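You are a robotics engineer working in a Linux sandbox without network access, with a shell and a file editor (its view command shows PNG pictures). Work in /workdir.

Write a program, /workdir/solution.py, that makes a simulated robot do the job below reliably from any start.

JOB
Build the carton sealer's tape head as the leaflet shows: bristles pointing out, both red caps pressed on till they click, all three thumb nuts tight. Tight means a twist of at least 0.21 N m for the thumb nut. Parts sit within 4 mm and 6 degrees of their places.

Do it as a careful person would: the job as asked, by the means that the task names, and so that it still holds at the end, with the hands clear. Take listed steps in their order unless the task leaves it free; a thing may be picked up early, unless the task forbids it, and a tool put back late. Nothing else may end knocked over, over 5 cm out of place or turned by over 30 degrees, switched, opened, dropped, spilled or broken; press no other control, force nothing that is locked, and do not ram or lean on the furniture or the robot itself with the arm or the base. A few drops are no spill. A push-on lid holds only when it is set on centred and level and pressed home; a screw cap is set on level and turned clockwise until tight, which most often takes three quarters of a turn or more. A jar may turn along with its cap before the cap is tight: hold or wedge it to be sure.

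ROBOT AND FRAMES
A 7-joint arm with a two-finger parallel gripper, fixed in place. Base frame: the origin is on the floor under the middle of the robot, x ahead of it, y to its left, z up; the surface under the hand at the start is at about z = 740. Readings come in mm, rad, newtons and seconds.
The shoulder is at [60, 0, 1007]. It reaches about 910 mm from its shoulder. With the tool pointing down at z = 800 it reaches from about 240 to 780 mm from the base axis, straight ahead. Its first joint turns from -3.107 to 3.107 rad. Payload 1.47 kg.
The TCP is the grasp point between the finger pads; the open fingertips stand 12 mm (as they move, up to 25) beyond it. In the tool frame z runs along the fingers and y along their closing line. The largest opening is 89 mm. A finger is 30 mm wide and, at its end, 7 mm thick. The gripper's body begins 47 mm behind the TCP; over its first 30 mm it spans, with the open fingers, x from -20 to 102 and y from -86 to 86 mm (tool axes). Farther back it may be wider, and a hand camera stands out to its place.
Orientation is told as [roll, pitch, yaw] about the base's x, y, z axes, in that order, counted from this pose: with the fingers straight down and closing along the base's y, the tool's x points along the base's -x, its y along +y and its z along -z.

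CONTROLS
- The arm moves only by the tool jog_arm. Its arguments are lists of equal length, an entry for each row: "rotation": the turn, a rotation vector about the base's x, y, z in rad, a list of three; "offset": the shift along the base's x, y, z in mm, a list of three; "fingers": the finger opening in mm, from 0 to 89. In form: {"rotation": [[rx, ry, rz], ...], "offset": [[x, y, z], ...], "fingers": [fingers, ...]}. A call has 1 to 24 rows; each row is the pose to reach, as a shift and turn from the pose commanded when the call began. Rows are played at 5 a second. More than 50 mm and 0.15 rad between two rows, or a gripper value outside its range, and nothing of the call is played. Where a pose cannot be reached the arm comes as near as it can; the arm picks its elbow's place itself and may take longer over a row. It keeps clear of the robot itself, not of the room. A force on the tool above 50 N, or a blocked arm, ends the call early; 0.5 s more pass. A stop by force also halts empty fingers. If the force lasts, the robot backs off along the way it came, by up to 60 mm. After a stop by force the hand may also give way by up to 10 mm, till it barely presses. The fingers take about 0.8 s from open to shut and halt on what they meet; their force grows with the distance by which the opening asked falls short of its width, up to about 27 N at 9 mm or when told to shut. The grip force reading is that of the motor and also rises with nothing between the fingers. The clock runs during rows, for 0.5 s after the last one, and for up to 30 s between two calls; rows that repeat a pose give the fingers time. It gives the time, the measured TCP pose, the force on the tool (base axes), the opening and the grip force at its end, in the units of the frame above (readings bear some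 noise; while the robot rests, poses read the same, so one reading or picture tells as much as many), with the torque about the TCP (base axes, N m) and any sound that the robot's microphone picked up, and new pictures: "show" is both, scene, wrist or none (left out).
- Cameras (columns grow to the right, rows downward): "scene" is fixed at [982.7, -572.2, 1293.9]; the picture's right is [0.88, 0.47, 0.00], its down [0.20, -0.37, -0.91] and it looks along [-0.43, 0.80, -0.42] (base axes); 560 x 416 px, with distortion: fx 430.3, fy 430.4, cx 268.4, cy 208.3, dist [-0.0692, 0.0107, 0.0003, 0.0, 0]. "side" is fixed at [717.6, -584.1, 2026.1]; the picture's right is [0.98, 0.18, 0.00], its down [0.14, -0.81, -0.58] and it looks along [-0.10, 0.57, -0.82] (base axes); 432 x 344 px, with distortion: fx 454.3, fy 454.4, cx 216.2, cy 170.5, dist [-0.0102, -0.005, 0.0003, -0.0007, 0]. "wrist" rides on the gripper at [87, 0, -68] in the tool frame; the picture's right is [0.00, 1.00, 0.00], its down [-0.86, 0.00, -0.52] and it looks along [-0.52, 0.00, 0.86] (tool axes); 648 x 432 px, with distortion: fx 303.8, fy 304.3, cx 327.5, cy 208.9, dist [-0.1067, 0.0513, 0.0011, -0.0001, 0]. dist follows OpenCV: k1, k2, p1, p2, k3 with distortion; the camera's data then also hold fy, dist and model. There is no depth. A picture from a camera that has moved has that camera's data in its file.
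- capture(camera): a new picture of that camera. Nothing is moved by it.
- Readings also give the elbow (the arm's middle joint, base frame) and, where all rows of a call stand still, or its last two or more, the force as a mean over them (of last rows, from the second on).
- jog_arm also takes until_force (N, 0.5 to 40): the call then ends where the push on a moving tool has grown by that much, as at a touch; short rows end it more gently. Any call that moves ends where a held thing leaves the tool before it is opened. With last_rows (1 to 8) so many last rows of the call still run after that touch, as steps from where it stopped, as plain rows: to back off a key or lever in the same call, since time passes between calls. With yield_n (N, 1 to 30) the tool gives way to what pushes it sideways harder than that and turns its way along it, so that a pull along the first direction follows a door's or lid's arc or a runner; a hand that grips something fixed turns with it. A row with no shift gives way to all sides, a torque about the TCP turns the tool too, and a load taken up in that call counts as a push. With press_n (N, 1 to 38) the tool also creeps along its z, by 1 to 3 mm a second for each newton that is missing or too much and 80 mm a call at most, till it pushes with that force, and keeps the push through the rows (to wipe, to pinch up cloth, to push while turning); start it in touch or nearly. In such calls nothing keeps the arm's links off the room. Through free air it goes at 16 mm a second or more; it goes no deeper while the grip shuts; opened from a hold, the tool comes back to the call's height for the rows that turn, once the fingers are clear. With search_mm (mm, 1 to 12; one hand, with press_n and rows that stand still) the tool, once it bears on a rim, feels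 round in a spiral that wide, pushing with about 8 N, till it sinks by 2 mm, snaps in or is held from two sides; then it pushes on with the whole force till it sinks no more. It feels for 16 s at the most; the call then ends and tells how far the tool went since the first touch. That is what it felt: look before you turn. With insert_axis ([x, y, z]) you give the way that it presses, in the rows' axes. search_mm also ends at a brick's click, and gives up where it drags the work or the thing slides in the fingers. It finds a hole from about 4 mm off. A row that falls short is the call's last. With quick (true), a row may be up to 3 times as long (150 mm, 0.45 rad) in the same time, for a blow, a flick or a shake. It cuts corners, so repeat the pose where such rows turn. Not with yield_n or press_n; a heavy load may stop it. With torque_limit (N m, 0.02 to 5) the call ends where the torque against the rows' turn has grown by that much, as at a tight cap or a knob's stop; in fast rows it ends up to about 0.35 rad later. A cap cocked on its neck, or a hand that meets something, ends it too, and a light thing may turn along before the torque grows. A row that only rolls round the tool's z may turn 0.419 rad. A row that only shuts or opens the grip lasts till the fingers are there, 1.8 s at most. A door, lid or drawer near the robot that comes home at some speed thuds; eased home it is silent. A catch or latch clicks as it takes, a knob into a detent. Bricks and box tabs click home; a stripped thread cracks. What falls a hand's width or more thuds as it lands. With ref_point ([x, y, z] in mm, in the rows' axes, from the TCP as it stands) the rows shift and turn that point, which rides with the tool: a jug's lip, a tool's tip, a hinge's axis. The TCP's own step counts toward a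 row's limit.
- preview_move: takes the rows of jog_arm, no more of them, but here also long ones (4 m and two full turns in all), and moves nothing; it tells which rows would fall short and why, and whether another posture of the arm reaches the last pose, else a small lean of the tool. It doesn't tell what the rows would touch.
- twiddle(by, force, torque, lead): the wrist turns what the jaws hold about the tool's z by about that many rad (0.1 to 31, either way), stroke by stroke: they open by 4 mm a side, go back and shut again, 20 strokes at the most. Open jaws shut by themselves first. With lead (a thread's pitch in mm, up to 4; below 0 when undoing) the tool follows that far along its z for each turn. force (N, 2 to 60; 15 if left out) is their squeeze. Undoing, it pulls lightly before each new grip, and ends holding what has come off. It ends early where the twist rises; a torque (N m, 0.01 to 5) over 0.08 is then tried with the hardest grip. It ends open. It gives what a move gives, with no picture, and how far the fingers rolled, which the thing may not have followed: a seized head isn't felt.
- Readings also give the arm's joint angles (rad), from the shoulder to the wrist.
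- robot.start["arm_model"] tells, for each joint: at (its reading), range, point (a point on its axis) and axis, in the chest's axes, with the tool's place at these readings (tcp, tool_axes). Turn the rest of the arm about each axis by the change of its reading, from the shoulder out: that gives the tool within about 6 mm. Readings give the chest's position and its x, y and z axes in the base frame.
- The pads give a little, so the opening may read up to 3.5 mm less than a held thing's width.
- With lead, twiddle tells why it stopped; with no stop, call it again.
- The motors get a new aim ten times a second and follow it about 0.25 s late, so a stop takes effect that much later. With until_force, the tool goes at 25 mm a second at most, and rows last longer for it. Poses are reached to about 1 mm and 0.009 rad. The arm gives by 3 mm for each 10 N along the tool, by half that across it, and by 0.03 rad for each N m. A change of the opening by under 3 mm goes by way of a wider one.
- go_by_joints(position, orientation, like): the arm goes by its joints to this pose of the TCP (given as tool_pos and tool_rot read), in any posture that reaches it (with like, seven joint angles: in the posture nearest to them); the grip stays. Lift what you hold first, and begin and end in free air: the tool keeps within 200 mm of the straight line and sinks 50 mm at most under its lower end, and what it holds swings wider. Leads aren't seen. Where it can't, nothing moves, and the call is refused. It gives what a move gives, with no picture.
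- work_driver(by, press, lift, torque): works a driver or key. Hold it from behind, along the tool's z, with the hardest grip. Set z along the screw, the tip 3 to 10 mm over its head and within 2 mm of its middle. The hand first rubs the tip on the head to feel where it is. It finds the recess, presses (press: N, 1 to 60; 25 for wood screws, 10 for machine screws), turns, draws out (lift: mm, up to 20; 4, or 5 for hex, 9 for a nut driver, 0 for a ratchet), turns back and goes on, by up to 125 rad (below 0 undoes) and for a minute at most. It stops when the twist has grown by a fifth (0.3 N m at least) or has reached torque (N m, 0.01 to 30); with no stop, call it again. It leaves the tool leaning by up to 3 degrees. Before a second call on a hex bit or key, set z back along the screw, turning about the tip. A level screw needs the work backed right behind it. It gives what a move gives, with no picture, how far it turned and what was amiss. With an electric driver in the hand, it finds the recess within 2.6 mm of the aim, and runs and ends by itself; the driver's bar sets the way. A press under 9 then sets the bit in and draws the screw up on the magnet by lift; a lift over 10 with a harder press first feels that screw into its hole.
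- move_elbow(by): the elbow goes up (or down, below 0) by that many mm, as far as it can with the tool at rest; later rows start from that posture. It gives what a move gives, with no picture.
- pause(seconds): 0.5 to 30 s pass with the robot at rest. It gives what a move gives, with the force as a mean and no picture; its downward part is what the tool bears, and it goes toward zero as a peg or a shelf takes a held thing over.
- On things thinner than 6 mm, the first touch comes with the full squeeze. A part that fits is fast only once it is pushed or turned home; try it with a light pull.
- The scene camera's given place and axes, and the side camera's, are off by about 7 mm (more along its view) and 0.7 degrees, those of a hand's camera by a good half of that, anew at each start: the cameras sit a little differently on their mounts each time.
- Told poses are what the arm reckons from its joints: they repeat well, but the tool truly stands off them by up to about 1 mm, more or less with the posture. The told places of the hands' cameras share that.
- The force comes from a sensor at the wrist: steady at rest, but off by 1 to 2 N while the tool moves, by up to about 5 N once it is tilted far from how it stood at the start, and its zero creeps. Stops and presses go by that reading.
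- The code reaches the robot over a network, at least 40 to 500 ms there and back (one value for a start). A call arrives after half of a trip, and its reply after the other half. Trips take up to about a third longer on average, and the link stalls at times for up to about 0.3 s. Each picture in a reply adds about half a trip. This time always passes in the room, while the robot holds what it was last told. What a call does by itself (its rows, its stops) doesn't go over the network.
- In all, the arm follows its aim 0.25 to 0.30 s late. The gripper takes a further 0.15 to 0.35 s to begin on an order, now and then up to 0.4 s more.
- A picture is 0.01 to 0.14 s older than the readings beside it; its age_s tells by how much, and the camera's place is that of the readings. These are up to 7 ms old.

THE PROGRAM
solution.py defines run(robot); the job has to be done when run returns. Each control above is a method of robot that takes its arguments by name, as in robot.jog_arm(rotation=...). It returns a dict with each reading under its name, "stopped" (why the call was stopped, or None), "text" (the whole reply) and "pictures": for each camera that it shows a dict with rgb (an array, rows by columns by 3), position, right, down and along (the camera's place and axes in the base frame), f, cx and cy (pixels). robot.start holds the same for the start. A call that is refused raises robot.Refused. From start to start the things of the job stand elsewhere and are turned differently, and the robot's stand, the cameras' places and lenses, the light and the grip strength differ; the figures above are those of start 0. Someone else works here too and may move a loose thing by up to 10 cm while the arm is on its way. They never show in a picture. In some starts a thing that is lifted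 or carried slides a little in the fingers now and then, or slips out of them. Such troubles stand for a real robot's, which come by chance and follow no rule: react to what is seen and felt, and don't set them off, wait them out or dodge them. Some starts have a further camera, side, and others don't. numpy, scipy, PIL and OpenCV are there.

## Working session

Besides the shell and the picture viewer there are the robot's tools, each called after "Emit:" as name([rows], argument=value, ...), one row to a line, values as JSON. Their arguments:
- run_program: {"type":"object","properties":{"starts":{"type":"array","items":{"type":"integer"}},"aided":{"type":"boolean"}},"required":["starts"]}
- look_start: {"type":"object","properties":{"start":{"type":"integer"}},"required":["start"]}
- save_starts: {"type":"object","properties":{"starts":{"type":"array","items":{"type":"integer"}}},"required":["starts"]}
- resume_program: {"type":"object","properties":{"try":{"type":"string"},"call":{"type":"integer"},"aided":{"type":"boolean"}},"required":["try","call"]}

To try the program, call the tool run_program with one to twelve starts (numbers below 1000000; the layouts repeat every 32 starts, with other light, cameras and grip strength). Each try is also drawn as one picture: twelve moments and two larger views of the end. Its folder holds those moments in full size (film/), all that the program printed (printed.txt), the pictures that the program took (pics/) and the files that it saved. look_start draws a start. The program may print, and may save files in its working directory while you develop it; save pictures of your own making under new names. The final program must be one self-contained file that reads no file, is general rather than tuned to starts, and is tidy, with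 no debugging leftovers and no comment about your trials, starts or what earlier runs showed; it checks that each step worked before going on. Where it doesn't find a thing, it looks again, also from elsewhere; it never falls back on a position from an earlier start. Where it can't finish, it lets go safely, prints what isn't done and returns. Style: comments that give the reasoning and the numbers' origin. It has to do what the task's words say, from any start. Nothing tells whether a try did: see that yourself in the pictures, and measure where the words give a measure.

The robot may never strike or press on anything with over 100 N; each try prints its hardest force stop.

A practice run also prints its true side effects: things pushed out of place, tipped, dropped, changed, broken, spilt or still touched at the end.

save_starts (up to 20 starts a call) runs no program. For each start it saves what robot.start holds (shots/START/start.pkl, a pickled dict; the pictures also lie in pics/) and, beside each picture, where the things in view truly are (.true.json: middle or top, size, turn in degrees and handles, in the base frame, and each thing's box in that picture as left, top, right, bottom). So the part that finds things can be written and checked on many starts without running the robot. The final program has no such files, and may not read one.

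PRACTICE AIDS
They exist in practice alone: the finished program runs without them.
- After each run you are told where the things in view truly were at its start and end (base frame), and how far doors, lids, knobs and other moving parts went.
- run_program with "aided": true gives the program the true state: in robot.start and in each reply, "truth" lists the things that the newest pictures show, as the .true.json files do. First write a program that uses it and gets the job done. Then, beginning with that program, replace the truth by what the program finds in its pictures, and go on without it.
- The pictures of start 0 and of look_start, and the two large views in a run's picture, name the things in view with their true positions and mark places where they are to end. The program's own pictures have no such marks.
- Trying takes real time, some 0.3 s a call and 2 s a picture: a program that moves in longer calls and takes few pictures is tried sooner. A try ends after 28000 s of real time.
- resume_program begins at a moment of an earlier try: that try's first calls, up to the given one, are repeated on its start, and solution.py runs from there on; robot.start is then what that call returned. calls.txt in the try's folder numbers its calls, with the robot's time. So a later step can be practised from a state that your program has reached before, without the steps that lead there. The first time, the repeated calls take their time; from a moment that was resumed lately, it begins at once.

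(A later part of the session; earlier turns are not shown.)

```bash
cd /workdir && cat src/d_search.py src/e_scene.py
```

```text
# ----------------------------------------------------------------------------------------
# Rough poses: a model's silhouette is slid over the colour classes of several views.
# ----------------------------------------------------------------------------------------

SHOULDER = np.array([60.0, 0.0, 1007.0])  # from the data sheet
CELL = 4.0                                # mm in the bench's map: a quarter of the narrowest part
MAP = np.stack(np.meshgrid(np.arange(-300, 1300, CELL), np.arange(-1100, 1100, CELL), indexing="ij"), -1)
MAP_RADIUS = np.linalg.norm(MAP - SHOULDER[:2], axis=2)
FIXTURES = [LEAFLET, BIN, BOARD]
# All that is to be found, the large things first, as they would pass for small ones of their
# colour. Shapes that look alike are in one group and compete for each patch.
INVENTORY = [[LEAFLET], [BIN], [PLATE, COVER], [BOARD], [ARM] * 2, [BRUSH], [LINK], [RUBBER] * 2 + [CAP] * 2,
             [BRASS] + [NUT] * 3, [GUIDE] * 2, [SPACER] * 3]
FOUND = 0.58  # least rating of a find; a thing in plain view rates 0.7 to 0.95


def cell_of(point):
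    return tuple(np.clip(np.round((point[:2] - MAP[0, 0]) / CELL).astype(int), 0, np.array(MAP.shape[:2]) - 1))


class Search:
    """Looks for things in some views. What is known is blanked out of them. fallen: the shapes
    that may lie any way up. props: points on all that these may lie on or lean against."""

    def __init__(self, views, known=(), fallen=(), props=None):
        self.views, self.known, self.fallen, self.props = views, [], fallen, props
        self.colours = [view.colours_past_fingers() for view in views]
        self.pixels = {}
        for thing in known:
            self.accept(thing)

    def accept(self, thing):
        """Blanks out a thing's own colours, and the black and pale of its bores, pins and glare."""
        self.known.append(thing)
        for view, colours in zip(self.views, self.colours):
            blank = view.silhouette(thing.shape.solids, thing.T, 8 if thing.shape is BIN else 2)
            if thing.shape is not LEAFLET:  # whose print has every colour
                blank[blank] = np.isin(colours[blank], thing.shape.colours + [BLACK, PALE] * (thing.shape is not BOARD))
            for colour in {shape.colours[0] for shape in self.fallen} & {BLACK, PALE}:
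                if blank.any() and thing.shape not in FIXTURES:
                    blank &= ~standing_out(view, thing, colour)
            colours[blank] = UNSEEN

    def share(self, classes, height, quorum=1):
        """Map of the share of the views, counted as quorum at least, that show one of these
        classes at that height; nan where none shows anything."""
        if height not in self.pixels:
            points = np.dstack([MAP[::5, ::5] + 2 * CELL, np.full(MAP[::5, ::5].shape[:2], BENCH + height)])
            self.pixels[height] = [cv2.resize(view.project(points).astype(np.float32), None, fx=5, fy=5) for view in self.views]
        seen = np.array([cv2.remap(c, p, None, cv2.INTER_NEAREST) for c, p in zip(self.colours, self.pixels[height])])
        count = (seen != UNSEEN).sum(0)
        return np.isin(np.arange(WOOD + 1), classes)[seen].sum(0) / np.where(count, np.maximum(count, quorum), np.nan)

    def bench(self):
        """Map of the bench top: the hull of the large stretches of mat."""
        labels, count = ndimage.label(ndimage.binary_opening(self.share([MAT], 0) > 0.5, iterations=3))
        sizes = np.bincount(labels.ravel())[1:]
        hull = np.zeros(labels.shape, np.uint8)
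        if count:
            fill_hull(hull, np.argwhere(np.isin(labels, 1 + np.flatnonzero(sizes > 0.05 * sizes.max())))[:, ::-1], 1)
        return hull > 0

    def spots(self, shape, region, levels):
        """Places in the region where there is enough of the shape's colour. Those come first on which
        several views agree and which have other colours round them, unlike the edge of the floor."""
        body, quorum = 7 if shape.height < 35 or shape.radius > 60 else 20, min(len(self.views), 3)
        share = np.max([np.nan_to_num(self.share(shape.colours[:1], level + body, quorum)) for level in levels], axis=0)
        width = np.ptp(shape.solids[0].hull[:, :2], axis=0).min() / CELL
        own, round_about = cv2.GaussianBlur(share * region, (0, 0), width / 4), cv2.blur(share, (int(4 * shape.radius / CELL),) * 2)
        merit, spots = (own > 0.25 / quorum) * own * (1 - round_about), []
        while merit.max() > 0 and len(spots) < 14:
            row, column = np.unravel_index(merit.argmax(), merit.shape)
            spots.append(MAP[row, column])
            cv2.circle(merit, (int(column), int(row)), int(max(0.8 * shape.radius, 20) / CELL), 0, -1)
        return spots

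    def match(self, shape, rest, spot):
        """The best pose of a shape in one way of resting near a spot. Views and silhouettes
        are thrown onto a level plane, where a shift of the thing shifts its silhouette."""
        cell = max(1.5, shape.radius / 22)
        level = BENCH + min(apply(rest, shape.solids[0].hull.mean(0))[2], rest[2, 3] + 40)
        half, play = int(1.5 * shape.radius / cell) + 3, int(0.9 * shape.radius / cell)
        steps = cell * np.arange(-half - play, half + play + 1)
        plane = np.stack(np.meshgrid(spot[0] + steps, spot[1] + steps, level), -1)[:, :, 0]
        tiles = [(view.T[:3, 3], cv2.remap(colours, view.project(plane).astype(np.float32), None, cv2.INTER_NEAREST))
                 for view, colours in zip(self.views, self.colours) if view.shows(plane[half:-half:play - 1, half:-half:play - 1])]
        tiles.sort(key=lambda tile: -np.isin(tile[1][half:-half, half:-half], shape.colours).sum())
        layers = [(eye, [np.isin(tile, c).astype(np.float32) for c in (shape.colours, [BLACK], range(1, WOOD + 1))])
                  for eye, tile in tiles[:4]]
        turns = 1 if shape.round and abs(rest[2, 2]) > 0.9 else 18 if shape in (*TUBES, LINK, BOARD) else 36
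        best = (-np.inf, None)
        for yaw in np.radians(10) * np.arange(turns if layers else 0):
            T = pose(turn=yaw * Z) @ rest
            T = shifted(T, np.r_[spot - apply(T, shape.middle)[:2], BENCH])
            gain = 0
            for eye, (own, black, seen) in layers:
                drawn = np.zeros((2 * half + 1,) * 2, np.uint8)
                for solid in shape.painted:
                    rays = apply(T, solid.hull) - eye
                    flat = eye[:2] + rays[:, :2] * (level - eye[2]) / np.minimum(rays[:, 2:], -20)
                    fill_hull(drawn, (flat - spot) / cell + half, 1 if solid.colour in shape.colours else 2)
                ring = grown(drawn > 0, 2) - (drawn > 0)
                for layer, template in ((own, 2.0 * (drawn == 1) + (drawn == 2) - 0.7 * ring),
                                        (black, 2.0 * (drawn == 2)), (seen, -1.0 * (drawn > 0))):
                    if template.any():
                        gain = gain + cv2.matchTemplate(layer, template.astype(np.float32), cv2.TM_CCORR)
            if np.ndim(gain) and gain.max() > best[0]:
                row, column = np.unravel_index(gain.argmax(), gain.shape)
                best = (gain.max(), shifted(T, (cell * (column - play), cell * (row - play), 0)))
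        return best[1]

    def tumbled(self, shape, spot):
        """The likeliest poses near a spot, any way up. A swarm of poses climbs, in ever finer steps,
        to where the shape covers the most of its own colours and the least of others."""
        centre, dice = np.r_[spot, BENCH + 30], np.random.default_rng(0)
        layers = [(view, (2 * np.isin(colours, shape.colours) - (colours != UNSEEN)).astype(np.float32))
                  for view, colours in zip(self.views, self.colours) if view.shows(centre)]
        layers = sorted(layers, key=lambda layer: norm(layer[0].T[:3, 3] - centre))[:4]
        points, normals = surface_samples([solid for solid in shape.painted if solid.colour in shape.colours], 240, dice)
        points -= shape.middle

        def sample(view, image, places):
            return cv2.remap(image, view.project(places).astype(np.float32), None, cv2.INTER_LINEAR)

        # Each pose begins with a point of its surface where the views agree best.
        seeds = np.r_[spot, BENCH] + dice.uniform((-30, -30, 0), (30, 30, 110), (3000, 30, 3))
        votes = sum((sample(view, image, seeds) for view, image in layers), np.zeros(seeds.shape[:2]))
        turns = Rotation.random(len(seeds), dice).as_matrix()
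        middles = seeds[np.arange(len(seeds)), votes.argmax(1)] - np.einsum("nij,nj->ni", turns, dice.choice(points, len(seeds)))
        for count, rounds, samples, stride in ((3000, 6, 40, 6), (800, 16, 60, 4), (200, 40, 120, 2.5), (50, 60, 240, 1)):
            stride *= max(1, shape.radius / 45)
            blurred = [(view, cv2.GaussianBlur(image, (0, 0), 0.6 * stride)) for view, image in layers]
            turns, middles, scores = turns[:count], middles[:count], np.full(count, -np.inf)
            for scale in [0] + [stride] * rounds:
                steps = scale * dice.normal(size=(count, 6)) * dice.random((count, 1))
                new_turns = Rotation.from_rotvec(2 * steps[:, 3:] / shape.radius).as_matrix() @ turns
                new_middles, new_scores = middles + steps[:, :3], np.zeros(count)
                places = points[:samples] @ new_turns.swapaxes(1, 2) + new_middles[:, None]
                for view, image in blurred:
                    facing = np.abs(unit(view.T[:3, 3] - centre) @ new_turns @ normals[:samples].T)
                    new_scores += (facing * sample(view, image, places)).sum(1)
                better = new_scores > scores
                turns[better], middles[better], scores[better] = new_turns[better], new_middles[better], new_scores[better]
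            turns, middles = turns[np.argsort(-scores)], middles[np.argsort(-scores)]
        poses = []
        for T in (pose(middle, turn) @ pose(-shape.middle) for middle, turn in zip(middles, turns)):
            if len(poses) < 10 and not any(same_pose(shape, T, other, 4, 0.2) for other in poses):
                poses.append(T)
        return poses

    def likeness(self, thing):
        """How well the thing's silhouette is filled with its colour, less what spills over;
        nan unless some view shows most of it."""
        counts, most = np.zeros(4), 0.0
        for view, colours in zip(self.views, self.colours):
            pixels = view.project(apply(thing.T, thing.shape.skin[::7]))
            inside = view.inside(pixels, 0)
            if inside.any():
                (left, top), (right, bottom) = np.maximum(pixels.min(0) - 12, 0).astype(int), (pixels.max(0) + 12).astype(int)
                body, colours = (a[top:bottom, left:right] for a in (view.silhouette(thing.shape.painted, thing.T), colours))
                ring = colours[grown(body, 4) > grown(body, 1)]
                inner = colours[body & (colours != UNSEEN)]
                filled = np.isin(inner, thing.shape.colours).sum()
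                if BLACK not in thing.shape.colours:  # bores, bristles and the knob are dark
                    filled += min((inner == BLACK).sum(), 0.25 * filled)
                counts += [filled, len(inner), np.isin(ring, thing.shape.colours).sum(), max((ring != UNSEEN).sum(), len(ring) / 2)]
                most = max(most, inside.mean() * len(inner) / max(body.sum(), 1))
        if most < (0.15 if thing.shape in FIXTURES else 0.55):
            return np.nan
        return counts[0] / counts[1] - 0.5 * counts[2] / max(counts[3], 1)

    def settle(self, thing, leaning=False):
        """Fits a roughly placed thing to the edges and rates the result, 1 being perfect."""
        if thing.shape is BIN:  # its model is only an envelope
            return self.likeness(thing)
        views = [view for view in self.views if view.shows(apply(thing.T, thing.shape.hull))]
        reaches = [r for r in (30, 30, 20, 20, 14, 10, 7, 5, 3, 2, 2) if r <= 5 + thing.shape.radius / 10]
        return 0.5 * (fit(thing, views, self.known, resting_doubt(thing, leaning), reaches=reaches) + self.likeness(thing))

    def supported(self, thing):
        """A roller or spacer stands higher than the bench just where the peg board is."""
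        if thing.shape not in TUBES or lean(thing.T) > 0.5:
            return True
        return any(overlap(thing, t) for t in self.known if t.shape is BOARD) == (thing.T[2, 3] > BENCH + 1)

    def propped(self, thing):
        """A fallen part has to rest on the bench or on something else."""
        height, props = height_of(thing), apply(inv(thing.T), self.props)
        return abs(height) < 2 or height > 0 and min(solid.distance(props).min() for solid in thing.shape.solids) < 5

    def candidates(self, shape, region):
        """Rated poses."""
        fallen = shape in self.fallen
        for level in shape.levels:
            rests = shape.rests if (fallen or shape in TUBES) and not level else shape.rests[:1]
            for spot, rest in itertools.product(self.spots(shape, region, [level]), rests):
                thing = Thing(shape, self.match(shape, shifted(rest, level * Z), spot))
                if thing.T is not None and (shape in FIXTURES or region[cell_of(thing.middle)]):
                    if self.likeness(thing) > 0.35 and self.supported(thing):
                        yield self.settle(thing), thing
        for spot in self.spots(shape, region, (0, 15, 30, 50, COVER_TOP))[:6] if fallen else ():
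            things = [Thing(shape, T) for T in self.tumbled(shape, spot)]
            rated = [(self.settle(t, True), t) for t in things if region[cell_of(t.middle)] and self.likeness(t) > 0.35]
            rated = [pair for pair in rated if pair[0] > 0.5]
            # The edges may have caught on their neighbours, so the best pose is shaken and fitted again.
            for twist in np.vstack([np.eye(6), -np.eye(6)]) * np.repeat([3, 5 / shape.radius], 3) if rated else ():
                best = max(rated, key=lambda pair: pair[0])[1].T @ pose(shape.middle)
                thing = Thing(shape, nudged(best, twist) @ pose(-shape.middle))
                rated.append((self.settle(thing, True), thing))
            yield from ((rating - 0.03, t) for rating, t in rated if self.propped(t))  # more freedom always fits a little better

    def find(self, wanted, region):
        """Finds up to one thing for each shape in the list. Each round of finds is blanked out,
        so that fainter spots get their turn."""
        rated = [pair for shape in dict.fromkeys(wanted) for pair in self.candidates(shape, region)]
        found, wanted = [], list(wanted)
        for rating, thing in sorted((pair for pair in rated if pair[0] > FOUND), key=lambda pair: -pair[0]):
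            clash = pierces if thing.shape in self.fallen else collide
            if thing.shape in wanted and self.likeness(thing) > 0.3 and not any(clash(thing, t) for t in self.known):
                thing.rating = rating  #DEV
                wanted.remove(thing.shape)
                found.append(thing)
                self.accept(thing)
        self.rated = rated  #DEV
        return found + self.find(wanted, region) if found and wanted else found


def standing_out(view, thing, colour):
    """The pixels that may be a black or white part which has fallen on a thing. On a pale plate
    it has to be darker than the shadows or brighter than the metal."""
    pixels, similar = view.colours == colour, [solid for solid in thing.shape.solids if solid.colour in (None, colour)]
    if thing.shape in (PLATE, COVER):
        brightness = view.rgb.sum(2) / np.median(view.rgb[view.silhouette(thing.shape.solids, thing.T, 2)].sum(1))
        pixels &= (brightness < 0.45) | (brightness > 1.25)
        similar = [solid for solid in similar if solid.colour != PALE]
    return pixels & ~view.silhouette(similar, thing.T, 2)


def same_pose(shape, A, B, mm, rad):
    """Whether a shape looks the same in two poses."""
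    axes = slice(2 if shape.round else 0, 3)
    turn = min(np.linalg.norm((A @ flip - B)[:3, axes], axis=0).max() for flip in shape.flips)
    return norm(apply(A, shape.middle) - apply(B, shape.middle)) < mm and turn < rad


def height_of(thing):
    """How far a thing's lowest point is above the bench."""
    return apply(thing.T, np.vstack([thing.shape.hull, thing.shape.edges[:, :3]]))[:, 2].min() - BENCH


def resting_doubt(thing, leaning=False):
    """A thing at rest can only be shifted and turned on the bench, unless it leans on something,
    as the cover plate often does on its wooden rest."""
    return (10, 10, 15, 0.3, 0.3, 0.2) if leaning or thing.shape is COVER else (10, 10, 0.05, 1e-4, 1e-4, 0.2)


def overlap(a, b):
    """Whether two things' bodies overlap as seen from above: no direction parts them."""
    directions = circle(0, 0, 0, 12)[:, :3] / 12
    one, other = (apply(t.T, t.shape.solids[0].hull) @ directions.T for t in (a, b))
    return (one.max(0) - other.min(0)).min() > 3


def collide(a, b):
    """Whether two finds rule each other out. As laid out, only the peg board has things on it."""
    return overlap(a, b) and BOARD not in (a.shape, b.shape)


def gap_between(a, b):
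    """How far a is from b, bare pins aside, or below zero, how deep it is in b."""
    points = apply(inv(b.T) @ a.T, np.vstack([a.shape.skin, a.shape.solids[0].hull.mean(0)]))
    return min(solid.distance(points).min() for solid in b.shape.painted)


def pierces(a, b):
    """Whether two finds rule each other out, if a has fallen and so may lie on anything. The
    cover plate's windows let other things through."""
    return gap_between(a, b) < -2.8 and COVER not in (a.shape, b.shape)


# ----------------------------------------------------------------------------------------
# What is where.
# ----------------------------------------------------------------------------------------

class Scene:
    def __init__(self):
        self.things = []
        self.fallen = set()  # the shapes of which a part has fallen
        self.last_seen = {}  # for a shape: where a part of it went missing
        self.top, self.mat, self.wood = (np.zeros(MAP.shape[:2], bool) for _ in range(3))

    def all(self, shape):
        return [thing for thing in self.things if thing.shape is shape]

    def loose(self, shape):
        return [thing for thing in self.all(shape) if not thing.mounted]

    def missing(self, group):
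        return [shape for shape in dict.fromkeys(group) for _ in range(group.count(shape) - len(self.all(shape)))]

    def neighbours(self, things, mm):
        """The other loose parts within so many mm of some things, the nearest first."""
        gaps = {other: min(gap_between(other, thing) for thing in things) for other in self.things
                if not other.mounted and other.shape not in FIXTURES and other not in things}
        return sorted((other for other in gaps if gaps[other] < mm), key=gaps.get)

    def forget(self, thing):
        if thing in self.things:
            self.things.remove(thing)
            self.last_seen[thing.shape] = thing.middle

    def update(self, views):
        """Checks the loose parts that these views show, since someone may have moved them, and
        looks for whatever is missing."""
        for thing in [t for t in self.things if not t.mounted and t.shape not in FIXTURES]:
            if any(view.inside(view.project(thing.middle), 20) for view in views):
                screens = [t for t in self.things if any(may_hide(t, thing, view.T[:3, 3]) for view in views)]
                likeness = Search(views, screens).likeness(thing)
                # Glare can take a part's colour, but not its edges.
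                if likeness < 0.55 and not (likeness > 0.1 and fit(thing, views, self.things, resting_doubt(thing)) > 0.7):
                    show("  gone:", thing.shape.name, thing.middle.round(), round(likeness, 2))  #DEV
                    self.forget(thing)
        search = Search(views, self.things, self.fallen & set(self.missing(sum(INVENTORY, []))), self.obstacles())
        if len(views) > 1:
            self.top |= search.bench()
        inner = ndimage.binary_erosion(self.top, iterations=2)
        for group in INVENTORY:
            # One view tells neither how a fallen part lies nor where a large fixture stands.
            if self.missing(group) and (len(views) > 1 or not {*FIXTURES, *self.fallen} & set(self.missing(group))):
                # A fallen part may overhang the bench's edge, but the floor passes for a pale or black one.
                astray = self.fallen & set(self.missing(group)) and group[0].colours[0] not in (PALE, BLACK)
                region = ndimage.binary_dilation(self.top, iterations=3) if astray else inner
                found = search.find(self.missing(group), region if group[0] in FIXTURES else region & (MAP_RADIUS < 1000))
                self.things += found
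                show("  found:", [(t.shape.name[:7], *t.middle.round().astype(int).tolist(), round(lean(t.T), 2), round(float(t.rating), 2)) for t in found])  #DEV
        for known, share in ((self.mat, search.share([MAT], 0)), (self.wood, search.share([WOOD], REST_HEIGHT))):
            known[~np.isnan(share)] = share[~np.isnan(share)] > 0.5

    def obstacles(self, but=None):
        """Points on everything that the hand could hit. The wooden rests are taken 3 mm low, as
        the fingertips have to come within 1 mm of them for the link bar."""
        rests = MAP[ndimage.binary_opening(self.wood & self.top, np.ones((2, 2)))]
        return np.vstack([np.c_[rests, np.full(len(rests), BENCH + z)] for z in (REST_HEIGHT / 2, REST_HEIGHT - 3)]
                         + [apply(t.T, t.shape.skin) for t in self.things if t is not but])

    def free_spots(self, thing):
        """The roomiest places on the bare mat within easy reach."""
        taken = (~ndimage.binary_closing(self.mat, iterations=2) | ~self.top).astype(np.uint8)
        for other in [thing] + [t for t in self.things if t is not thing]:
            cells = (apply(other.T, other.shape.hull)[:, :2] - MAP[0, 0]) / CELL
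            fill_hull(taken, cells[:, ::-1], int(other is not thing))
        room, awkward = CELL * ndimage.distance_transform_edt(taken == 0), np.abs(MAP_RADIUS - 495)
        merit = (np.minimum(room, 120) - 0.1 * awkward) * (awkward < 165) * (room > 0.6 * thing.shape.radius + 15)
        spots = []
        while len(spots) < 3 and merit.max() > 0:
            spots.append(MAP[np.unravel_index(merit.argmax(), merit.shape)])
            merit[np.linalg.norm(MAP - spots[-1], axis=2) < 120] = 0
        return spots


def clearance(T, opening, points, load=None):
    """How far the hand at T, with a load given as (shape, pose in the tool frame), stays from
    the points and from the bench, up to 30 mm."""
    local = apply(inv(T), points[np.abs(points - apply(T, -100 * Z)).max(1) < 260])
    gaps = [30.0, min(apply(T, solid.hull)[:, 2].min() for solid in BODY) - BENCH]
    for solid in finger_solids(round(opening)) + BODY:
        near = local[((local > solid.hull.min(0) - 30) & (local < solid.hull.max(0) + 30)).all(1)]
        gaps.append(solid.distance(near).min(initial=30))
    if load:
        gaps.append(load[0].bounds.distance(apply(inv(load[1]), local)).min(initial=30))
    return min(gaps)
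```

```bash
cd /workdir && cat src/f_hand.py src/g_plan.py src/z_run.py
```

```text
# ----------------------------------------------------------------------------------------
# The arm.
# ----------------------------------------------------------------------------------------

# From the robot's arm model: the wrist lies 247 mm behind the TCP and 76 mm to the shoulder's
# side of the tool's axis, and gets at most 649 mm from the shoulder.
WRIST_BACK, WRIST_ASIDE, STRETCH = 247.0, 76.0, 649.0
MAX_ROLL = 2.55              # the last joint ends at 3.05 rad; the elbow's drift takes the rest
ROW_MM, ROW_RAD = 45, 0.135  # nine tenths of what a row may be


class Trouble(Exception):
    """A step did not work. The message says what was seen or felt."""


def polar(T):
    """A tool pose as bearing, distance and height from the shoulder, lean (two numbers) and
    roll. At roll 0 the camera is on the far side and the last joint in mid-range."""
    offset = T[:3, 3] - SHOULDER
    R = pose(turn=-heading(offset) * Z)[:3, :3] @ T[:3, :3]
    tilt = unit(np.cross(Z, -R[:, 2])) * np.arccos(np.clip(-R[2, 2], -1, 1))
    roll = heading(pose(turn=-tilt)[:3, :3] @ R[:, 0])
    return np.array([heading(offset), norm(offset[:2]), T[2, 3], tilt[0], tilt[1], roll])


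def unpolar(bearing, distance, height, tilt_x=0.0, tilt_y=0.0, roll=0.0):
    return (pose((*SHOULDER[:2], 0), bearing * Z) @ pose((distance, 0, height), (tilt_x, tilt_y, 0))
            @ pose(turn=(roll + np.pi) * Z) @ pose(turn=TOOL_DOWN))


def slack(T):
    """How many mm the arm is short of being stretched straight, with the tool at T."""
    x, y, z = apply(inv(T), SHOULDER)
    return STRETCH - np.hypot(np.hypot(x, y) - WRIST_ASIDE, z + WRIST_BACK)


def within_reach(T, spare=6):
    """T, drawn toward the shoulder as far as the arm needs."""
    while slack(T) < spare:
        T = shifted(T, 4 * unit((SHOULDER - T[:3, 3]) * [1, 1, 0]))
    return T


def eased(way, row_mm=ROW_MM):
    """Poses for the rows along way(0..1), with a gentle first and last row."""
    rates = 12 * np.array([twist_between(way(t), way(t + 1 / 12)) for t in np.arange(12) / 12])
    rows = max(np.linalg.norm(rates[:, :3], axis=1).max() / row_mm, np.linalg.norm(rates[:, 3:], axis=1).max() / ROW_RAD)
    shares = np.cumsum([0.4] + [1] * int(np.ceil(rows - 0.8)) + [0.4] if rows > 0.4 else [1])
    return [way(share / shares[-1]) for share in shares]


def straight(A, B, row_mm=ROW_MM):
    twist = twist_between(A, B)
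    return eased(lambda t: nudged(A, t * twist), row_mm)


def swing(A, B):
    """Round the shoulder, so that the roll never passes the last joint's end."""
    a, b = polar(A), polar(B)
    return eased(lambda t: unpolar(*(a + t * (b - a))))


def alike(A, B, mm, rad):
    twist = twist_between(A, B)
    return norm(twist[:3]) < mm and norm(twist[3:]) < rad


class Hand:
    """Moves the tool and keeps track of its pose T. The told pose is rounded to the joints'
    encoder steps, about 1 mm, so the pose that was aimed at is kept as long as they agree."""

    def __init__(self, robot):
        self.robot, self.camera, self.fingers, self.sounds = robot, Camera(), OPEN, ""
        self.note(robot.start)
        self.mounts = [inv(self.told) @ View(robot.start["pictures"]["wrist"], OPEN, self.camera).told]
        self.camera.learn_mount(self.mounts)

    def note(self, reply, aim=None):
        """Takes in a reply. Returns whether the tool got to its aim."""
        self.reply, self.opening, self.stopped = reply, reply["opening"], reply.get("stopped") or ""
        self.force = np.array(reply["ft_force"])  #DEV
        self.told = pose(reply["tool_pos"], Rotation.from_euler("xyz", reply["tool_rot"]).as_matrix() @ TOOL_DOWN)
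        self.sounds += str(reply.get("heard") or "")
        arrived = aim is not None and not self.stopped and alike(self.told, aim, 8, 0.04)
        self.T = aim if arrived and alike(self.told, aim, 2, 0.015) else self.told
        return arrived

    def play(self, poses, fingers=None, **options):
        """Moves through the poses, a row each, and returns whether it got to the last."""
        fingers = [float(opening) for opening in fingers or [self.fingers] * len(poses)]
        self.fingers = fingers[-1]
        for first in range(0, len(poses), 24):
            rows = np.array([twist_between(self.T, T) for T in poses[first:first + 24]])
            reply = self.robot.jog_arm(offset=rows[:, :3].tolist(), rotation=rows[:, 3:].tolist(),
                                       fingers=fingers[first:first + 24], **options)
            if not self.note(reply, poses[first + len(rows) - 1]):
                return False
        return True

    def move(self, T, row_mm=ROW_MM, **options):
        return self.play(straight(self.T, T, row_mm), **options)

    def set_fingers(self, opening):
        self.play([self.T], [opening])

    def look(self):
        reply = self.robot.capture(camera="wrist")
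        self.sounds += str(reply.get("heard") or "")
        view = View(reply["pictures"]["wrist"], self.opening, self.camera)
        self.mounts.append(inv(self.told) @ view.told)
        self.T = view.hand  # the camera's place is told more finely than the tool's
        return view

    def twisted(self):
        """Whether the upper arm has twisted, as it does bit by bit in rows until the first joint
        runs into its end, or the last joint is near its end."""
        joints = self.reply["joint angles"]
        return abs(joints[2]) > 0.6 or abs(joints[6]) > MAX_ROLL + 0.1

    def go_elbow_up(self, T):
        """Goes to T by the joints, into the posture that polar() reckons with."""
        bearing, *_, roll = polar(T)
        angles = Rotation.from_matrix(T[:3, :3] @ TOOL_DOWN).as_euler("xyz")
        try:
            return self.note(self.robot.go_by_joints(position=T[:3, 3].tolist(), orientation=angles.tolist(),
                                                     like=[bearing, 0, 0, 2.1, 0, 1, -roll]), T)
        except self.robot.Refused:
            return False


# ----------------------------------------------------------------------------------------
# Grips.
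# ----------------------------------------------------------------------------------------

# spot: where the pads bite. width: the part's width there. depth: how far the fingertips go
# past the spot. across: the closing line, or None on a round section.
Hold = collections.namedtuple("Hold", "spot width depth across", defaults=[None])
HOLDS = {
    ARM: [Hold((0, 0, 48), 22, 12)],
    # Only near its ends do the fingers fit between the pins and hubs round the link bar's seat.
    LINK: [Hold((x, 0, 3.4), 15.8, 2.4, Y) for x in (-67, 67, -33, 33, 0)] + [Hold((0, 0, 3.4), 6.8, 5, Z)],
    # Across its thickness the brush is held by one end, beside the bristles.
    BRUSH: [Hold((0, 0, 50), 43.8, 10, X), Hold((0, 0, 30), 60, 5, Z)] + [Hold((x, 0, 46), 14, 12, Y) for x in (-26, 26)],
    RUBBER: [Hold((0, 0, 38), 36, 12)],
    CAP: [Hold((0, 0, 8), 17.8, 5)],
    GUIDE: [Hold((0, 0, 42), 22, 12)],
    BRASS: [Hold((0, 0, 42), 25.4, 12)],
    SPACER: [Hold((0, 0, 51), 17.7, 11)],
    COVER: [Hold((0, 47.5, 22.5), 21.6, 11)],
    NUT: [Hold((0, 0, 10), 29.2, 3.5)],
}
for roller in (*TUBES, CAP, NUT):  # one that has rolled against something is taken by its ends
    HOLDS[roller].append(Hold((0, 0, roller.height / 2), roller.height, 6, Z))
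# For a part that has fallen between other things: shallow holds all along it.
SPARE_HOLDS = {
    ARM: [Hold((0, 0, z), 22, 4) for z in (25, 40, 55)] + [Hold((AXLE_X, 0, z), 7.8, 5) for z in (30, 55)]
    + [Hold((x, 0, 4), 24, 3, Y) for x in (30, 70)] + [Hold((x, y, 4), 8, 3, Z) for x in (30, 72) for y in (-6, 6)],
    BRUSH: [Hold((0, y, z), 43.8, 4, X) for y in (-4, 4) for z in (5, 30, 55)] + [Hold((x, 0, 30), 60, 2, Z) for x in (-16, 16)],
    LINK: [Hold((x, 0, 3.4), width, 2.4, across) for x in (-78, -50, 50, 78) for width, across in ((15.8, Y), (6.8, Z))],
    COVER: [Hold((x, y, 2), 3.9, 12, Z) for x, y in ((-113, 20), (113, 20), (-60, 50), (60, 50), (0, -50))],
    **{roller: [Hold((0, 0, z), HOLDS[roller][0].width, 3) for z in (6, roller.height / 2, roller.height - 6)]
       for roller in (*TUBES, CAP, NUT)},
}
TURNS = np.radians(np.arange(0, 360, 15))
TILTS = np.radians([0] + [side * tilt for tilt in (2.5, 5, 12, 25, 35, 45, 55, 62) for side in (1, -1)])
# Kinds of grip: in the pads' middle; near their edge; any that gets the part out of where it lies.
SOUND, MAKESHIFT, RESCUE = range(3)
LAST_LOOK = 60.0  # the hand stops this far short of a part for a picture
LET_GO = 6.0      # the fingers open by this much to let go, clear of the pads' 3.5 mm of give
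MOST_FALL = 13.0  # slanting fingers can't quite set a low part down; from this height it stays as it is
LIFT = 28.0       # a part is drawn straight up by this much, which takes it off a peg of the board


class Plan:
    """upright: the part's pose, chosen among its flips. pick: the tool's pose. opening: of the
    fingers on their way in. held: the part's pose in them. goal: where it is to be let go."""

    def __init__(self, hold, upright, pick, opening):
        self.hold, self.upright, self.pick, self.opening = hold, upright, pick, opening
        self.held, self.goal = inv(pick) @ upright, None
    put = property(lambda self: self.pick if self.goal is None else self.goal @ inv(self.held))  #DEV


def bites(hold, height, x, z, kind):
    """Where the spot may lie on the pads, as (beside their middle, behind their tips), for the
    tool axes x and z. A leaning pad bites with its low corner, which stays 1 mm above the thing's
    underside; the spot is at the given height over that."""
    usual = np.clip(-20 * x[2], -11, 11) if height < 20 else -8 * x[2]
    for aside in {SOUND: (usual,), MAKESHIFT: (-12.5, -8, 8, 12.5), RESCUE: (-11, 0, 11)}[kind]:
        depth = min(hold.depth, (height - 1 - 15.5 * abs(x[2]) - aside * x[2]) / max(-z[2], 0.1))
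        if depth > min(3 if kind == SOUND else 2, hold.depth - 0.1):
            yield aside, depth


def closing_lines(hold, T, standing, kind):
    """The directions in which the fingers can close on a hold of a part at T, without leaning far."""
    if hold.across is not None:
        lines = [side * T[:3, :3] @ hold.across for side in (-1, 1)]
    elif standing:
        lines = [unit(np.cross(T[:3, 2], (np.cos(a), np.sin(a), 0))) for a in heading(apply(T, hold.spot) - SHOULDER) + TURNS]
    else:
        turns = (-0.6, -0.3, 0, 0.3, 0.6) if kind == RESCUE else (0,)
        lines = [apply(pose(turn=turn * T[:3, 2]), unit(np.cross(T[:3, 2], side * Z))) for side in (-1, 1) for turn in turns]
    return [y for y in lines if abs(y[2]) < {SOUND: 0.35, MAKESHIFT: 0.6, RESCUE: 0.8}[kind]]


def grips(thing, kind):
    """All the ways to take a thing, as (hold, its pose, the tool's pose)."""
    floor = apply(thing.T, thing.shape.hull)[:, 2].min()
    uprights = [thing.T @ flip for flip in thing.shape.flips if (thing.T @ flip)[2, 2] > -0.5] or [thing.T]
    for T, hold in itertools.product(uprights, HOLDS[thing.shape] + SPARE_HOLDS[thing.shape] * (kind == RESCUE)):
        standing, spot = abs(T[2, 2]) > 0.8, apply(T, hold.spot)
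        for y, tilt in itertools.product(closing_lines(hold, T, standing, kind), TILTS):
            z = apply(pose(turn=tilt * y), -np.sign(T[2, 2]) * T[:3, 2] if standing else unit(y[2] * y - Z))
            x = np.cross(y, z)
            if thing.shape.round:  # its x is taken to point away from the hand, as it points down when it lies
                own_y = unit(np.cross(T[:3, 2], z + 1e-4 * x))
                T = pose(T[:3, 3], np.c_[np.cross(own_y, T[:3, 2]), own_y, T[:3, 2]])
            for aside, depth in bites(hold, spot[2] - floor, x, z, kind):
                yield hold, T, pose(spot, np.c_[x, y, z]) @ pose((-aside, 0, depth - tip_z(hold.width)))


def fingertip_height(T, opening):
    """How far the fingers stay above the bench."""
    return min(apply(T, solid.hull)[:, 2].min() for solid in finger_solids(round(opening))) - BENCH


def screened(thing, T, points):
    """Whether any of the points stands between the thing and the camera of a tool at T."""
    sight = apply(T, CAMERA_PLACE) - thing.middle
    along = np.clip((points - thing.middle) @ sight / (sight @ sight), 0.1, 1)
    return bool((np.linalg.norm(points - thing.middle - along[:, None] * sight, axis=1) < 8).any())


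def strain(T, rise=LIFT):
    """How awkward a tool pose is for the arm, there and so many mm above; inf if too much."""
    _, distance, _, sideways, inward, roll = polar(T)
    least = min(slack(T), slack(shifted(T, rise * Z)))
    if least < 3 or abs(roll) + 0.9 * abs(sideways) > MAX_ROLL or distance + WRIST_BACK * np.sin(inward) < 185 or inward > 0.8:
        return np.inf
    return 0.1 * roll ** 2 + 5 * sideways ** 2 + 3 * abs(inward) + 12 / least


def crowding(T, opening, points):
    """How tight things are round the hand at T and on its way there; inf if it would touch them."""
    if fingertip_height(T, opening) <= 0 or (gap := clearance(T, opening, points)) <= 0.5:
        return np.inf
    gap = min(gap, clearance(T @ pose(-35 * Z), opening, points))
    return 12 / (gap + 1.5) if gap > 0.5 else np.inf


def best_goal(shape, hold, held, goals, points, rise=LIFT):
    """The easiest of the goals for a part as it is held, as (cost, goal). It comes down from rise
    above. Where the fingertips would meet the bench first, the goal is raised."""
    options = []
    for goal in goals:
        fall = max(0.0, 0.5 - fingertip_height(goal @ inv(held), hold.width))
        if fall < MOST_FALL:
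            options.append((fall / 3 + strain(shifted(goal, fall * Z) @ inv(held), rise), shifted(goal, fall * Z)))
    return cheapest(options, lambda goal: crowding(shifted(goal, drop_of(shape) * Z) @ inv(held), hold.width + LET_GO, points))


def plan_move(thing, goals, points, hand, kind, rise=LIFT, most_tilt=np.inf):
    """The easiest way to bring a thing to one of the goals in a single grip, or None. A rescue
    needs no goal. most_tilt bounds the angle between fingers and thing."""

    def further_cost(plan):
        cost = crowding(plan.pick, plan.opening, points)
        if cost == np.inf or clearance(plan.pick, plan.hold.width + LET_GO, own) < 0.5:
            return np.inf
        key = (plan.held.round(2) + 0.0).tobytes()
        if key not in puts:
            puts[key] = (0, None) if kind == RESCUE else best_goal(thing.shape, plan.hold, plan.held, goals, points, rise)
        plan.goal = puts[key][1]
        return cost + puts[key][0] + sum(2 * screened(thing, plan.pick @ pose(-back * Z), points) for back in (0, LAST_LOOK))

    plans, puts, own, roll = [], {}, apply(thing.T, thing.shape.skin), polar(hand)[5]
    for hold, upright, pick in grips(thing, kind):
        held = inv(pick) @ upright
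        if np.pi - lean(held) < most_tilt and (cost := strain(pick)) < np.inf:
            # Weight that hangs beside the grip should bear on a pad's face, not twist between the pads.
            lever = abs(held[0, :3] @ ((thing.shape.middle - hold.spot) * [1, 1, kind == RESCUE]))
            cost += 0.2 * abs(polar(pick)[5] - roll) + lever / 18 + (kind != SOUND) * abs(apply(held, hold.spot)[0]) / 4
            plans += [(cost + risk, Plan(hold, upright, pick, hold.width + spare)) for spare, risk in ((18, 0), (8, 1))]
    return cheapest(plans, further_cost)[1]


def cheapest(options, further_cost):
    """The cheapest of some (cost, option), counting in a cost that is slow to work out."""
    best = (np.inf, None)
    for cost, option in sorted(options, key=lambda pair: pair[0]):
        if cost < best[0]:
            best = min(best, (cost + further_cost(option), option), key=lambda pair: pair[0])
    return best


def drop_of(shape):
    """How far above its seat a part is let go. The link bar slides the last of the way down its
    pins by itself, as a finger would otherwise open against a stop pin."""
    return 5.0 if shape is LINK else 0.0


def run(robot):
    job, to_do = Job(robot), list(SEATS)
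    try:
        job.take_stock()
        while to_do:
            show("==", to_do[0].shape.name, round(job.hand.reply["time"]))  #DEV
            job.mount(to_do[0])
            del to_do[0]
        print("The tape head is built: every part was seen on its seat, the caps are pressed on and the nuts are tight.")
    except (Trouble, robot.Refused) as trouble:
        print(f"Stopped, as {trouble}. Not fitted: {', '.join(seat.shape.name for seat in to_do)}.")
    try:
        job.stand_clear()
    except (Trouble, robot.Refused) as trouble:
        print(f"The hand could not draw back all the way: {trouble}")
```

```bash
cd /workdir && sed -n 1,300p src/h_job.py
```

```text
# ----------------------------------------------------------------------------------------
# The job.
# ----------------------------------------------------------------------------------------

# place: the part's pose on the side plate, or on the swing arm with the number given as
# carrier. entry: how far above that its underside meets the top of its pin.
Seat = collections.namedtuple("Seat", "shape place entry carrier", defaults=[None])
ARM_PLACES = [pose((42 * side, 10.5, DECK), (side * ARM_SPREAD - np.pi / 2) * Z) for side in (-1, 1)]
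CAP_LEVEL = 59.0  # on its arm, once it has clicked
SEATS = [  # in the leaflet's order
    *(Seat(ARM, place, PIN_TOP - DECK) for place in ARM_PLACES),
    Seat(LINK, pose((0, -33.8, DECK + ARM_THICKNESS)), LINK_PIN_TOP - ARM_THICKNESS),
    Seat(BRUSH, pose((0, -51.5, DECK)), BRUSH_PIN_TOP - DECK),
    *(Seat(RUBBER, pose((AXLE_X, 0, ARM_THICKNESS)), AXLE_TOP - ARM_THICKNESS, arm) for arm in (0, 1)),
    *(Seat(CAP, pose((AXLE_X, 0, CAP_LEVEL)), AXLE_TOP - CAP_LEVEL, arm) for arm in (0, 1)),
    *(Seat(shape, pose((x, 41.5, COLLAR_TOP)), PIN_TOP - COLLAR_TOP) for shape, x in ((GUIDE, -72), (GUIDE, 72), (BRASS, 0))),
    *(Seat(SPACER, pose((*stud, DECK)), STUD_TOP - DECK) for stud in STUDS),
    Seat(COVER, pose(COVER_LEVEL * Z), STUD_TOP - COVER_LEVEL),
    *(Seat(NUT, pose((*stud, COVER_TOP)), STUD_TOP - COVER_TOP) for stud in STUDS),
]
FASTENERS = (CAP, NUT)
# Two arcs of views from about 370 mm up, which overlap by half and cover all that the arm reaches.
SURVEY = ([unpolar(np.radians(bearing), 570, 1065, 0, -0.63) for bearing in (-55, -20, 15, 50, 85)]
          + [unpolar(np.radians(bearing), 415, 1050, 0, -0.3) for bearing in (88, 52, 15, -22, -58)])
SAFE_HEIGHT = 1060.0  # the fingertips clear the leaflet, the tallest thing on the bench
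SWING_HEIGHT = SAFE_HEIGHT + 50  # going by the joints, the tool may sink by 50 mm
HOVER = 20.0          # a part arrives this far above its pin, in case it has slid on the way
TOUCH = 4.0           # N; twice the force sensor's error in motion
# A pin's chamfer catches a bore from about 1.4 mm off. After a miss the aim is varied in smaller
# steps, first along the tool's x, which the camera judges worst.
PROBES = [(0, 0), (0, 0), (1.2, 0), (-1.2, 0), (0, 1.2), (0, -1.2), (2.4, 0), (-2.4, 0)]
NEEDED_TWIST, NUT_TWIST = 0.21, 0.3  # N m: what the job asks for, and that with a margin
NUT_PITCH = 1.25                     # M8


class Job:
    def __init__(self, robot):
        self.robot, self.hand, self.scene = robot, Hand(robot), Scene()
        self.plate, self.arms = None, []
        self.asides = itertools.cycle((0.0, 0.25, -0.25, 0.12, -0.12))  # rad: each survey sees the bench from other places
        self.load, self.held, self.plan = None, None, None  # what the fingers hold, its pose in them, and how

    # ---- Moving and looking about

    def untwist(self, T):
        """Rises clear of everything and goes by the joints to a plain posture high above T."""
        hand = self.hand
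        bearing, distance, *_, roll = polar(T)
        hand.move(within_reach(shifted(hand.T, max(0, SWING_HEIGHT - hand.T[2, 3]) * Z)))
        if not hand.stopped:
            any(hand.go_elbow_up(unpolar(bearing, np.clip(distance, 400, 560), SWING_HEIGHT, roll=turn)) for turn in (roll, 0))
        if hand.stopped:
            raise Trouble(hand.stopped)

    def travel(self, T, fingers=None):
        """Goes to T, by way of a fresh posture where the arm needs one."""
        if self.hand.twisted() and not self.load or not self.cross_over(T, fingers):
            self.untwist(T)
            if not self.cross_over(T, fingers):
                raise Trouble("the arm fell short on its way")

    def cross_over(self, T, fingers):
        """Goes to T over everything in the way, as low as that allows. Returns whether it got there."""
        hand = self.hand
        fingers = hand.fingers if fingers is None else fingers
        points, load = self.scene.obstacles(but=self.load), self.load and (self.load.shape, self.held)
        for height in np.arange(min(hand.T[2, 3], T[2, 3]), max(hand.T[2, 3], SAFE_HEIGHT) + 150, 20):
            A, B = (end if end[2, 3] >= height else within_reach(shifted(end, (height - end[2, 3]) * Z)) for end in (hand.T, T))
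            across = swing(A, B)
            if all(clearance(P, max(hand.opening, fingers), points, load) > 15 for P in [A] + across):
                break
        up, down = straight(hand.T, A) if A is not hand.T else [], straight(B, T) if B is not T else []
        arrived = hand.play(up + across + down, [hand.fingers] * len(up) + [fingers] * len(across + down))
        if hand.stopped:
            raise Trouble(hand.stopped)
        return arrived

    def views_from(self, poses):
        """Pictures from the poses, or from as far above them as keeps the hand clear."""
        views, points = [], self.scene.obstacles()
        for T in poses:
            while clearance(within_reach(T), OPEN, points) < 25:
                T = shifted(T, 20 * Z)
            self.travel(within_reach(T), OPEN)
            views.append(self.hand.look())
        return views

    def views_of_bench(self, aside=0.0):
        """Pictures of the whole bench, with the arm swung aside by so many rad for a second try."""
        poses = [unpolar(*(polar(T) + [aside, 0, 0, 0, 0, 0])) for T in SURVEY]
        self.untwist(poses[0])
        return self.views_from(poses)

    def views_round(self, point, aside):
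        """Three pictures of the bench round a point, from places 200 mm apart."""
        bearing, distance = polar(pose(point))[:2]
        near = np.clip(distance, 480, 640)  # any nearer, the elbow would fold to its end
        tilt = -0.3 - (distance - near) / 450
        return self.views_from([unpolar(bearing + aside / 4 + left / near, near - back, 930, 0, tilt - back / 350)
                                for left, back in ((-110, 30), (0, 130), (110, 30))])

    def take_stock(self):
        """Finds the side plate, calibrates the camera on it, and then finds all the rest."""
        hand, scene = self.hand, self.scene
        for aside in itertools.islice(self.asides, 4):
            views = self.views_of_bench(aside)
            hand.camera.learn_colours(views)
            search = Search(views)
            top = search.bench()
            scene.things = search.find([LEAFLET], top) + search.find([PLATE, COVER], top)
            for plate in scene.all(PLATE):
                close = self.views_from([unpolar(*polar(plate.T)[:2], 890, roll=roll + aside) @ pose(10 * X) for roll in (-2, 0, 2)])
                hand.camera.learn_mount(hand.mounts[-len(close):])  # all round, so that the arm's sag cancels
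                if calibrate(hand.camera, plate, close + [v for v in views if v.inside(v.project(plate.middle), 70)]):
                    self.plate, plate.mounted, scene.things = plate, True, [plate]
                    scene.update(views + close)
                    return
        raise Trouble("the side plate was not found")

    # ---- Taking a part

    def goals(self, seat):
        """The poses that a part may have on its seat, as the head stands now."""
        T = (self.plate if seat.carrier is None else self.arms[seat.carrier]).T @ seat.place
        if seat.shape is LINK:  # the arms have some play, so it goes by their pins
            left, right = (apply(arm.T, (LINK_PIN_X, 0, ARM_THICKNESS)) for arm in self.arms)
            T = pose((left + right) / 2, heading(right - left) * Z)
        return [pose(T[:3, 3], (polar(T)[0] + turn) * Z) for turn in TURNS] if seat.shape.round else [T]

    def resting_places(self, thing, rest):
        """Poses on the free mat for a part that rests in the given way."""
        poses = [(spot, pose(turn=turn * Z) @ rest) for spot in self.scene.free_spots(thing) for turn in TURNS]
        poses = [shifted(T, np.r_[spot - apply(T, thing.shape.middle)[:2], BENCH]) for spot, T in poses]
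        points = self.scene.obstacles(but=thing)
        return [T for T in poses if thing.shape.bounds.distance(apply(inv(T), points)).min() > 8
                and all(self.scene.top[cell_of(corner)] for corner in apply(T, thing.shape.bounds.hull))]

    def stopovers(self, thing, rest, any_way_round):
        """The resting places that bring a part on. Standing with its flat sides facing the shoulder,
        the wrist can take it either way round; lying, it is best taken with its top facing there."""
        places = [T for T in self.resting_places(thing, rest) if not alike(T, thing.T, 100, 0.7)]
        if lean(rest) > 1:
            return [T for T in places if any_way_round or np.cos(heading(T[:3, 2]) - polar(T)[0]) < -0.8]
        across = HOLDS[thing.shape][0].across
        return [T for T in places if any_way_round or across is None or abs(np.cos(heading(T[:3, :3] @ across) - polar(T)[0])) > 0.7]

    def parking_place(self):
        """Where the held part can be put down: in one of its rests, or else just as it is held."""
        thing, points = self.load, self.scene.obstacles(but=self.load)
        for rest in thing.shape.rests + [grounded(thing.shape.hull, TOOL_DOWN @ self.held[:3, :3])]:
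            goal = best_goal(thing.shape, self.plan.hold, self.held, self.resting_places(thing, rest), points)[1]
            if goal is not None:
                return goal
        return self.plan.upright

    def moves(self, seat, things):
        """What may be done toward filling a seat, in the order of preference, as (thing, goals,
        whether these are the seat's, kind of grip). Whatever lies on the head is cleared off first.
        A part that lies on its side, stands too far off or faces the wrong way goes by a free
        spot. Neighbours that leave the fingers no room are moved aside."""

        def direct(group):
            return ((thing, self.goals(seat), True, SOUND) for thing in group if thing.shape is seat.shape)

        def detours(group, kinds):
            for number, kind, thing in itertools.product(range(max(len(shape.rests) for shape in HOLDS)), kinds, group):
                if number < len(thing.shape.rests):
                    yield thing, self.stopovers(thing, thing.shape.rests[number], kind != SOUND), False, kind

        def rescues(group):
            return ((thing, [], False, RESCUE) for thing in group)

        if started := [thing for thing in things if self.on_pin(thing, seat)]:
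            return direct(started)
        scene, fitted = self.scene, Thing(seat.shape, self.goals(seat)[0])
        on_head = scene.neighbours([fitted] + [thing for thing in scene.things if thing.mounted], 3)
        by_seat = [thing for thing in scene.neighbours([fitted], 45) if thing not in things]
        return itertools.chain(direct(on_head), detours(on_head, [SOUND, MAKESHIFT]), rescues(on_head),
                               direct(things), detours(by_seat, [SOUND]), detours(things, [SOUND, MAKESHIFT]),
                               detours(scene.neighbours(things, 45), [SOUND]), rescues(things))

    def choose(self, seat):
        """The next part to take, a plan for it, and whether that leads to the seat."""
        hand, scene = self.hand, self.scene
        things = sorted(scene.loose(seat.shape), key=lambda thing: norm(thing.middle - hand.T[:3, 3]))
        if not things:
            raise Trouble("none is in sight")
        for thing, goals, for_seat, kind in self.moves(seat, things):
            limits = (seat.entry + HOVER, self.most_tilt(seat)) if for_seat else ()
            if plan := plan_move(thing, goals, scene.obstacles(but=thing), hand.T, kind, *limits):
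                plan.kind = kind  #DEV
                return thing, plan, for_seat
        for thing in things:  # it may have been misjudged, so it is looked for afresh
            scene.forget(thing)
        raise Trouble("the fingers cannot get at it")

    def most_tilt(self, seat):
        """How far the fingers may lean at a seat. Caps are pressed and nuts turned along them, so
        there they lean only as much as the arm needs to reach."""
        if seat.shape not in FASTENERS:
            return 0.5
        bearing, distance, height, *_ = polar(self.goals(seat)[0])
        return 0.04 + max(0, 4 - slack(unpolar(bearing, distance, height + 31 + seat.entry + HOVER))) / WRIST_BACK

    def on_pin(self, thing, seat):
        """Whether this is a cap or nut that has begun to go on, and so must not be pulled."""
        x, y, z = (thing.T - self.goals(seat)[0])[:3, 3]
        return seat.shape in FASTENERS and np.hypot(x, y) < 3 and -4 < z < seat.entry - 3.5

    def take(self, seat):
        """Picks a part up. Returns whether it is bound for the seat."""
        hand, scene = self.hand, self.scene
        thing, plan, for_seat = self.choose(seat)
        for _ in range(4):
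            # A last look from just above, as it may have been moved while the arm was on its way.
            self.travel(within_reach(plan.pick @ pose(-LAST_LOOK * Z)), plan.opening)
            view, expected = hand.look(), plan.pick
            scene.update([view])
            before = thing.T  #DEV
            in_view = thing in scene.things and len(view.visible_edges(thing, scene.things)[0]) >= FEW_EDGES
            if in_view and fit(thing, [view], scene.things, resting_doubt(thing)) < 0.5:
                scene.forget(thing)
            show("close look", thing in scene.things, twist_between(before, thing.T))  #DEV
            thing, plan, for_seat = self.choose(seat)
            if norm((plan.pick - expected)[:3, 3]) < 15:
                break
        show("plan", thing.shape.name[:6], plan.kind, for_seat, polar(plan.pick), polar(plan.put), plan.opening, clearance(plan.pick, plan.opening, self.scene.obstacles(thing)), clearance(shifted(plan.put, drop_of(thing.shape) * Z), plan.hold.width + LET_GO, self.scene.obstacles(thing)))  #DEV
        if plan.opening != hand.fingers or not alike(hand.T, plan.pick @ pose(-LAST_LOOK * Z), 5, 0.05):
            self.travel(within_reach(plan.pick @ pose(-LAST_LOOK * Z)), plan.opening)
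        if not hand.play(straight(hand.T, plan.pick @ pose(-40 * Z), 5) + straight(plan.pick @ pose(-40 * Z), plan.pick, 5), until_force=TOUCH + 2):
            if not alike(hand.T, plan.pick, 2.5, 0.03):
                raise Trouble("the fingers met something on their way to it")
        hand.set_fingers(0)
        show("shut", hand.opening, plan.hold.width, hand.reply["finger_force"], hand.force)  #DEV
        if not -3.5 < hand.opening - plan.hold.width < 2:
            raise Trouble(f"the fingers shut to {hand.opening:.0f} mm, not {plan.hold.width:.0f}")
        # While it still rests at a known height, one picture gives its place in the fingers.
        thing.T = plan.upright
        score = fit(thing, [hand.look()], scene.things, (2, 2, 0.3, 0.006, 0.006, 0.05))
        show("gripped", score, twist_between(plan.upright, thing.T))  #DEV
        self.load, self.held, self.plan = thing, inv(hand.T) @ thing.T, plan
        if not self.on_pin(thing, seat):
            hand.move(shifted(hand.T, LIFT * Z), 15)
            self.check_load()
        return for_seat

    def holding(self):
        return self.load is not None and "left the tool" not in self.hand.stopped and self.hand.opening > self.plan.hold.width - 4

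    def check_load(self):
        if not self.holding():
            raise Trouble("it slipped out of the fingers")

    def sight_load(self, view):
        """Finds the held part in a view. A picture tells its distance and lean less well than
        they are known from the bench, so these are only set free once it has slid."""
        thing, axes = self.load, view.hand[:3, :3]
        thing.T = before = view.hand @ self.held
        score = fit(thing, [view], self.scene.things, (0.2, 0.2, 0.2, 0.004, 0.004, 0.01), axes)
        show("  held", score, twist_between(self.held, inv(view.hand) @ thing.T))  #DEV
        if score > 0.7 and alike(before, thing.T, 0.45, 0.012):
            if thing.shape.radius > 60:  # a long part shows its lean well, and sags
                self.held = inv(view.hand) @ thing.T
            return
        best = (score + 0.06, thing.T)  # more freedom always fits a little better
        bite = view.hand @ pose(apply(self.held, self.plan.hold.spot))
        for turn in np.arange(-7, 8) * 0.11:
            thing.T = bite @ pose(turn=turn * Y) @ inv(bite) @ before
            slide(thing, view, self.scene.things, 17, (axes[:, 0], axes[:, 2]), 0.007)
            score = fit(thing, [view], self.scene.things, (8, 0.5, 8, 0.02, 0.2, 0.05), axes, (8, 6, 4, 3, 2, 2, 2))
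            best = max(best, (score - 0.1 * abs(turn), thing.T), key=lambda pair: pair[0])
        score, thing.T = best
        show("  SLID", score, twist_between(self.held, inv(view.hand) @ thing.T))  #DEV
        if score < 0.5:
            self.hand.note(self.robot.pause(seconds=0.5), self.hand.T)
            self.check_load()
            raise Trouble("it cannot be made out in the fingers")
        self.held = inv(view.hand) @ thing.T

    def let_go(self):
        hand = self.hand
        self.load.T, self.load = hand.T @ self.held, None
        if not hand.fingers:
            hand.set_fingers(self.plan.hold.width + LET_GO)
        hand.move(hand.T @ pose(-50 * Z), 25)

    def set_down(self):
        thing, goal = self.load, self.plan.goal
        if goal is None:
            self.sight_load(self.hand.look())
            goal = self.parking_place()
        self.travel(shifted(goal, 25 * Z) @ inv(self.held))
        held = self.held
        self.sight_load(self.hand.look())
        if not alike(held, self.held, 2, 0.04):
            goal = best_goal(thing.shape, self.plan.hold, self.held, [goal], self.scene.obstacles(but=thing))[1]
        if goal is None:
            raise Trouble("it has slid too far in the fingers")
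```

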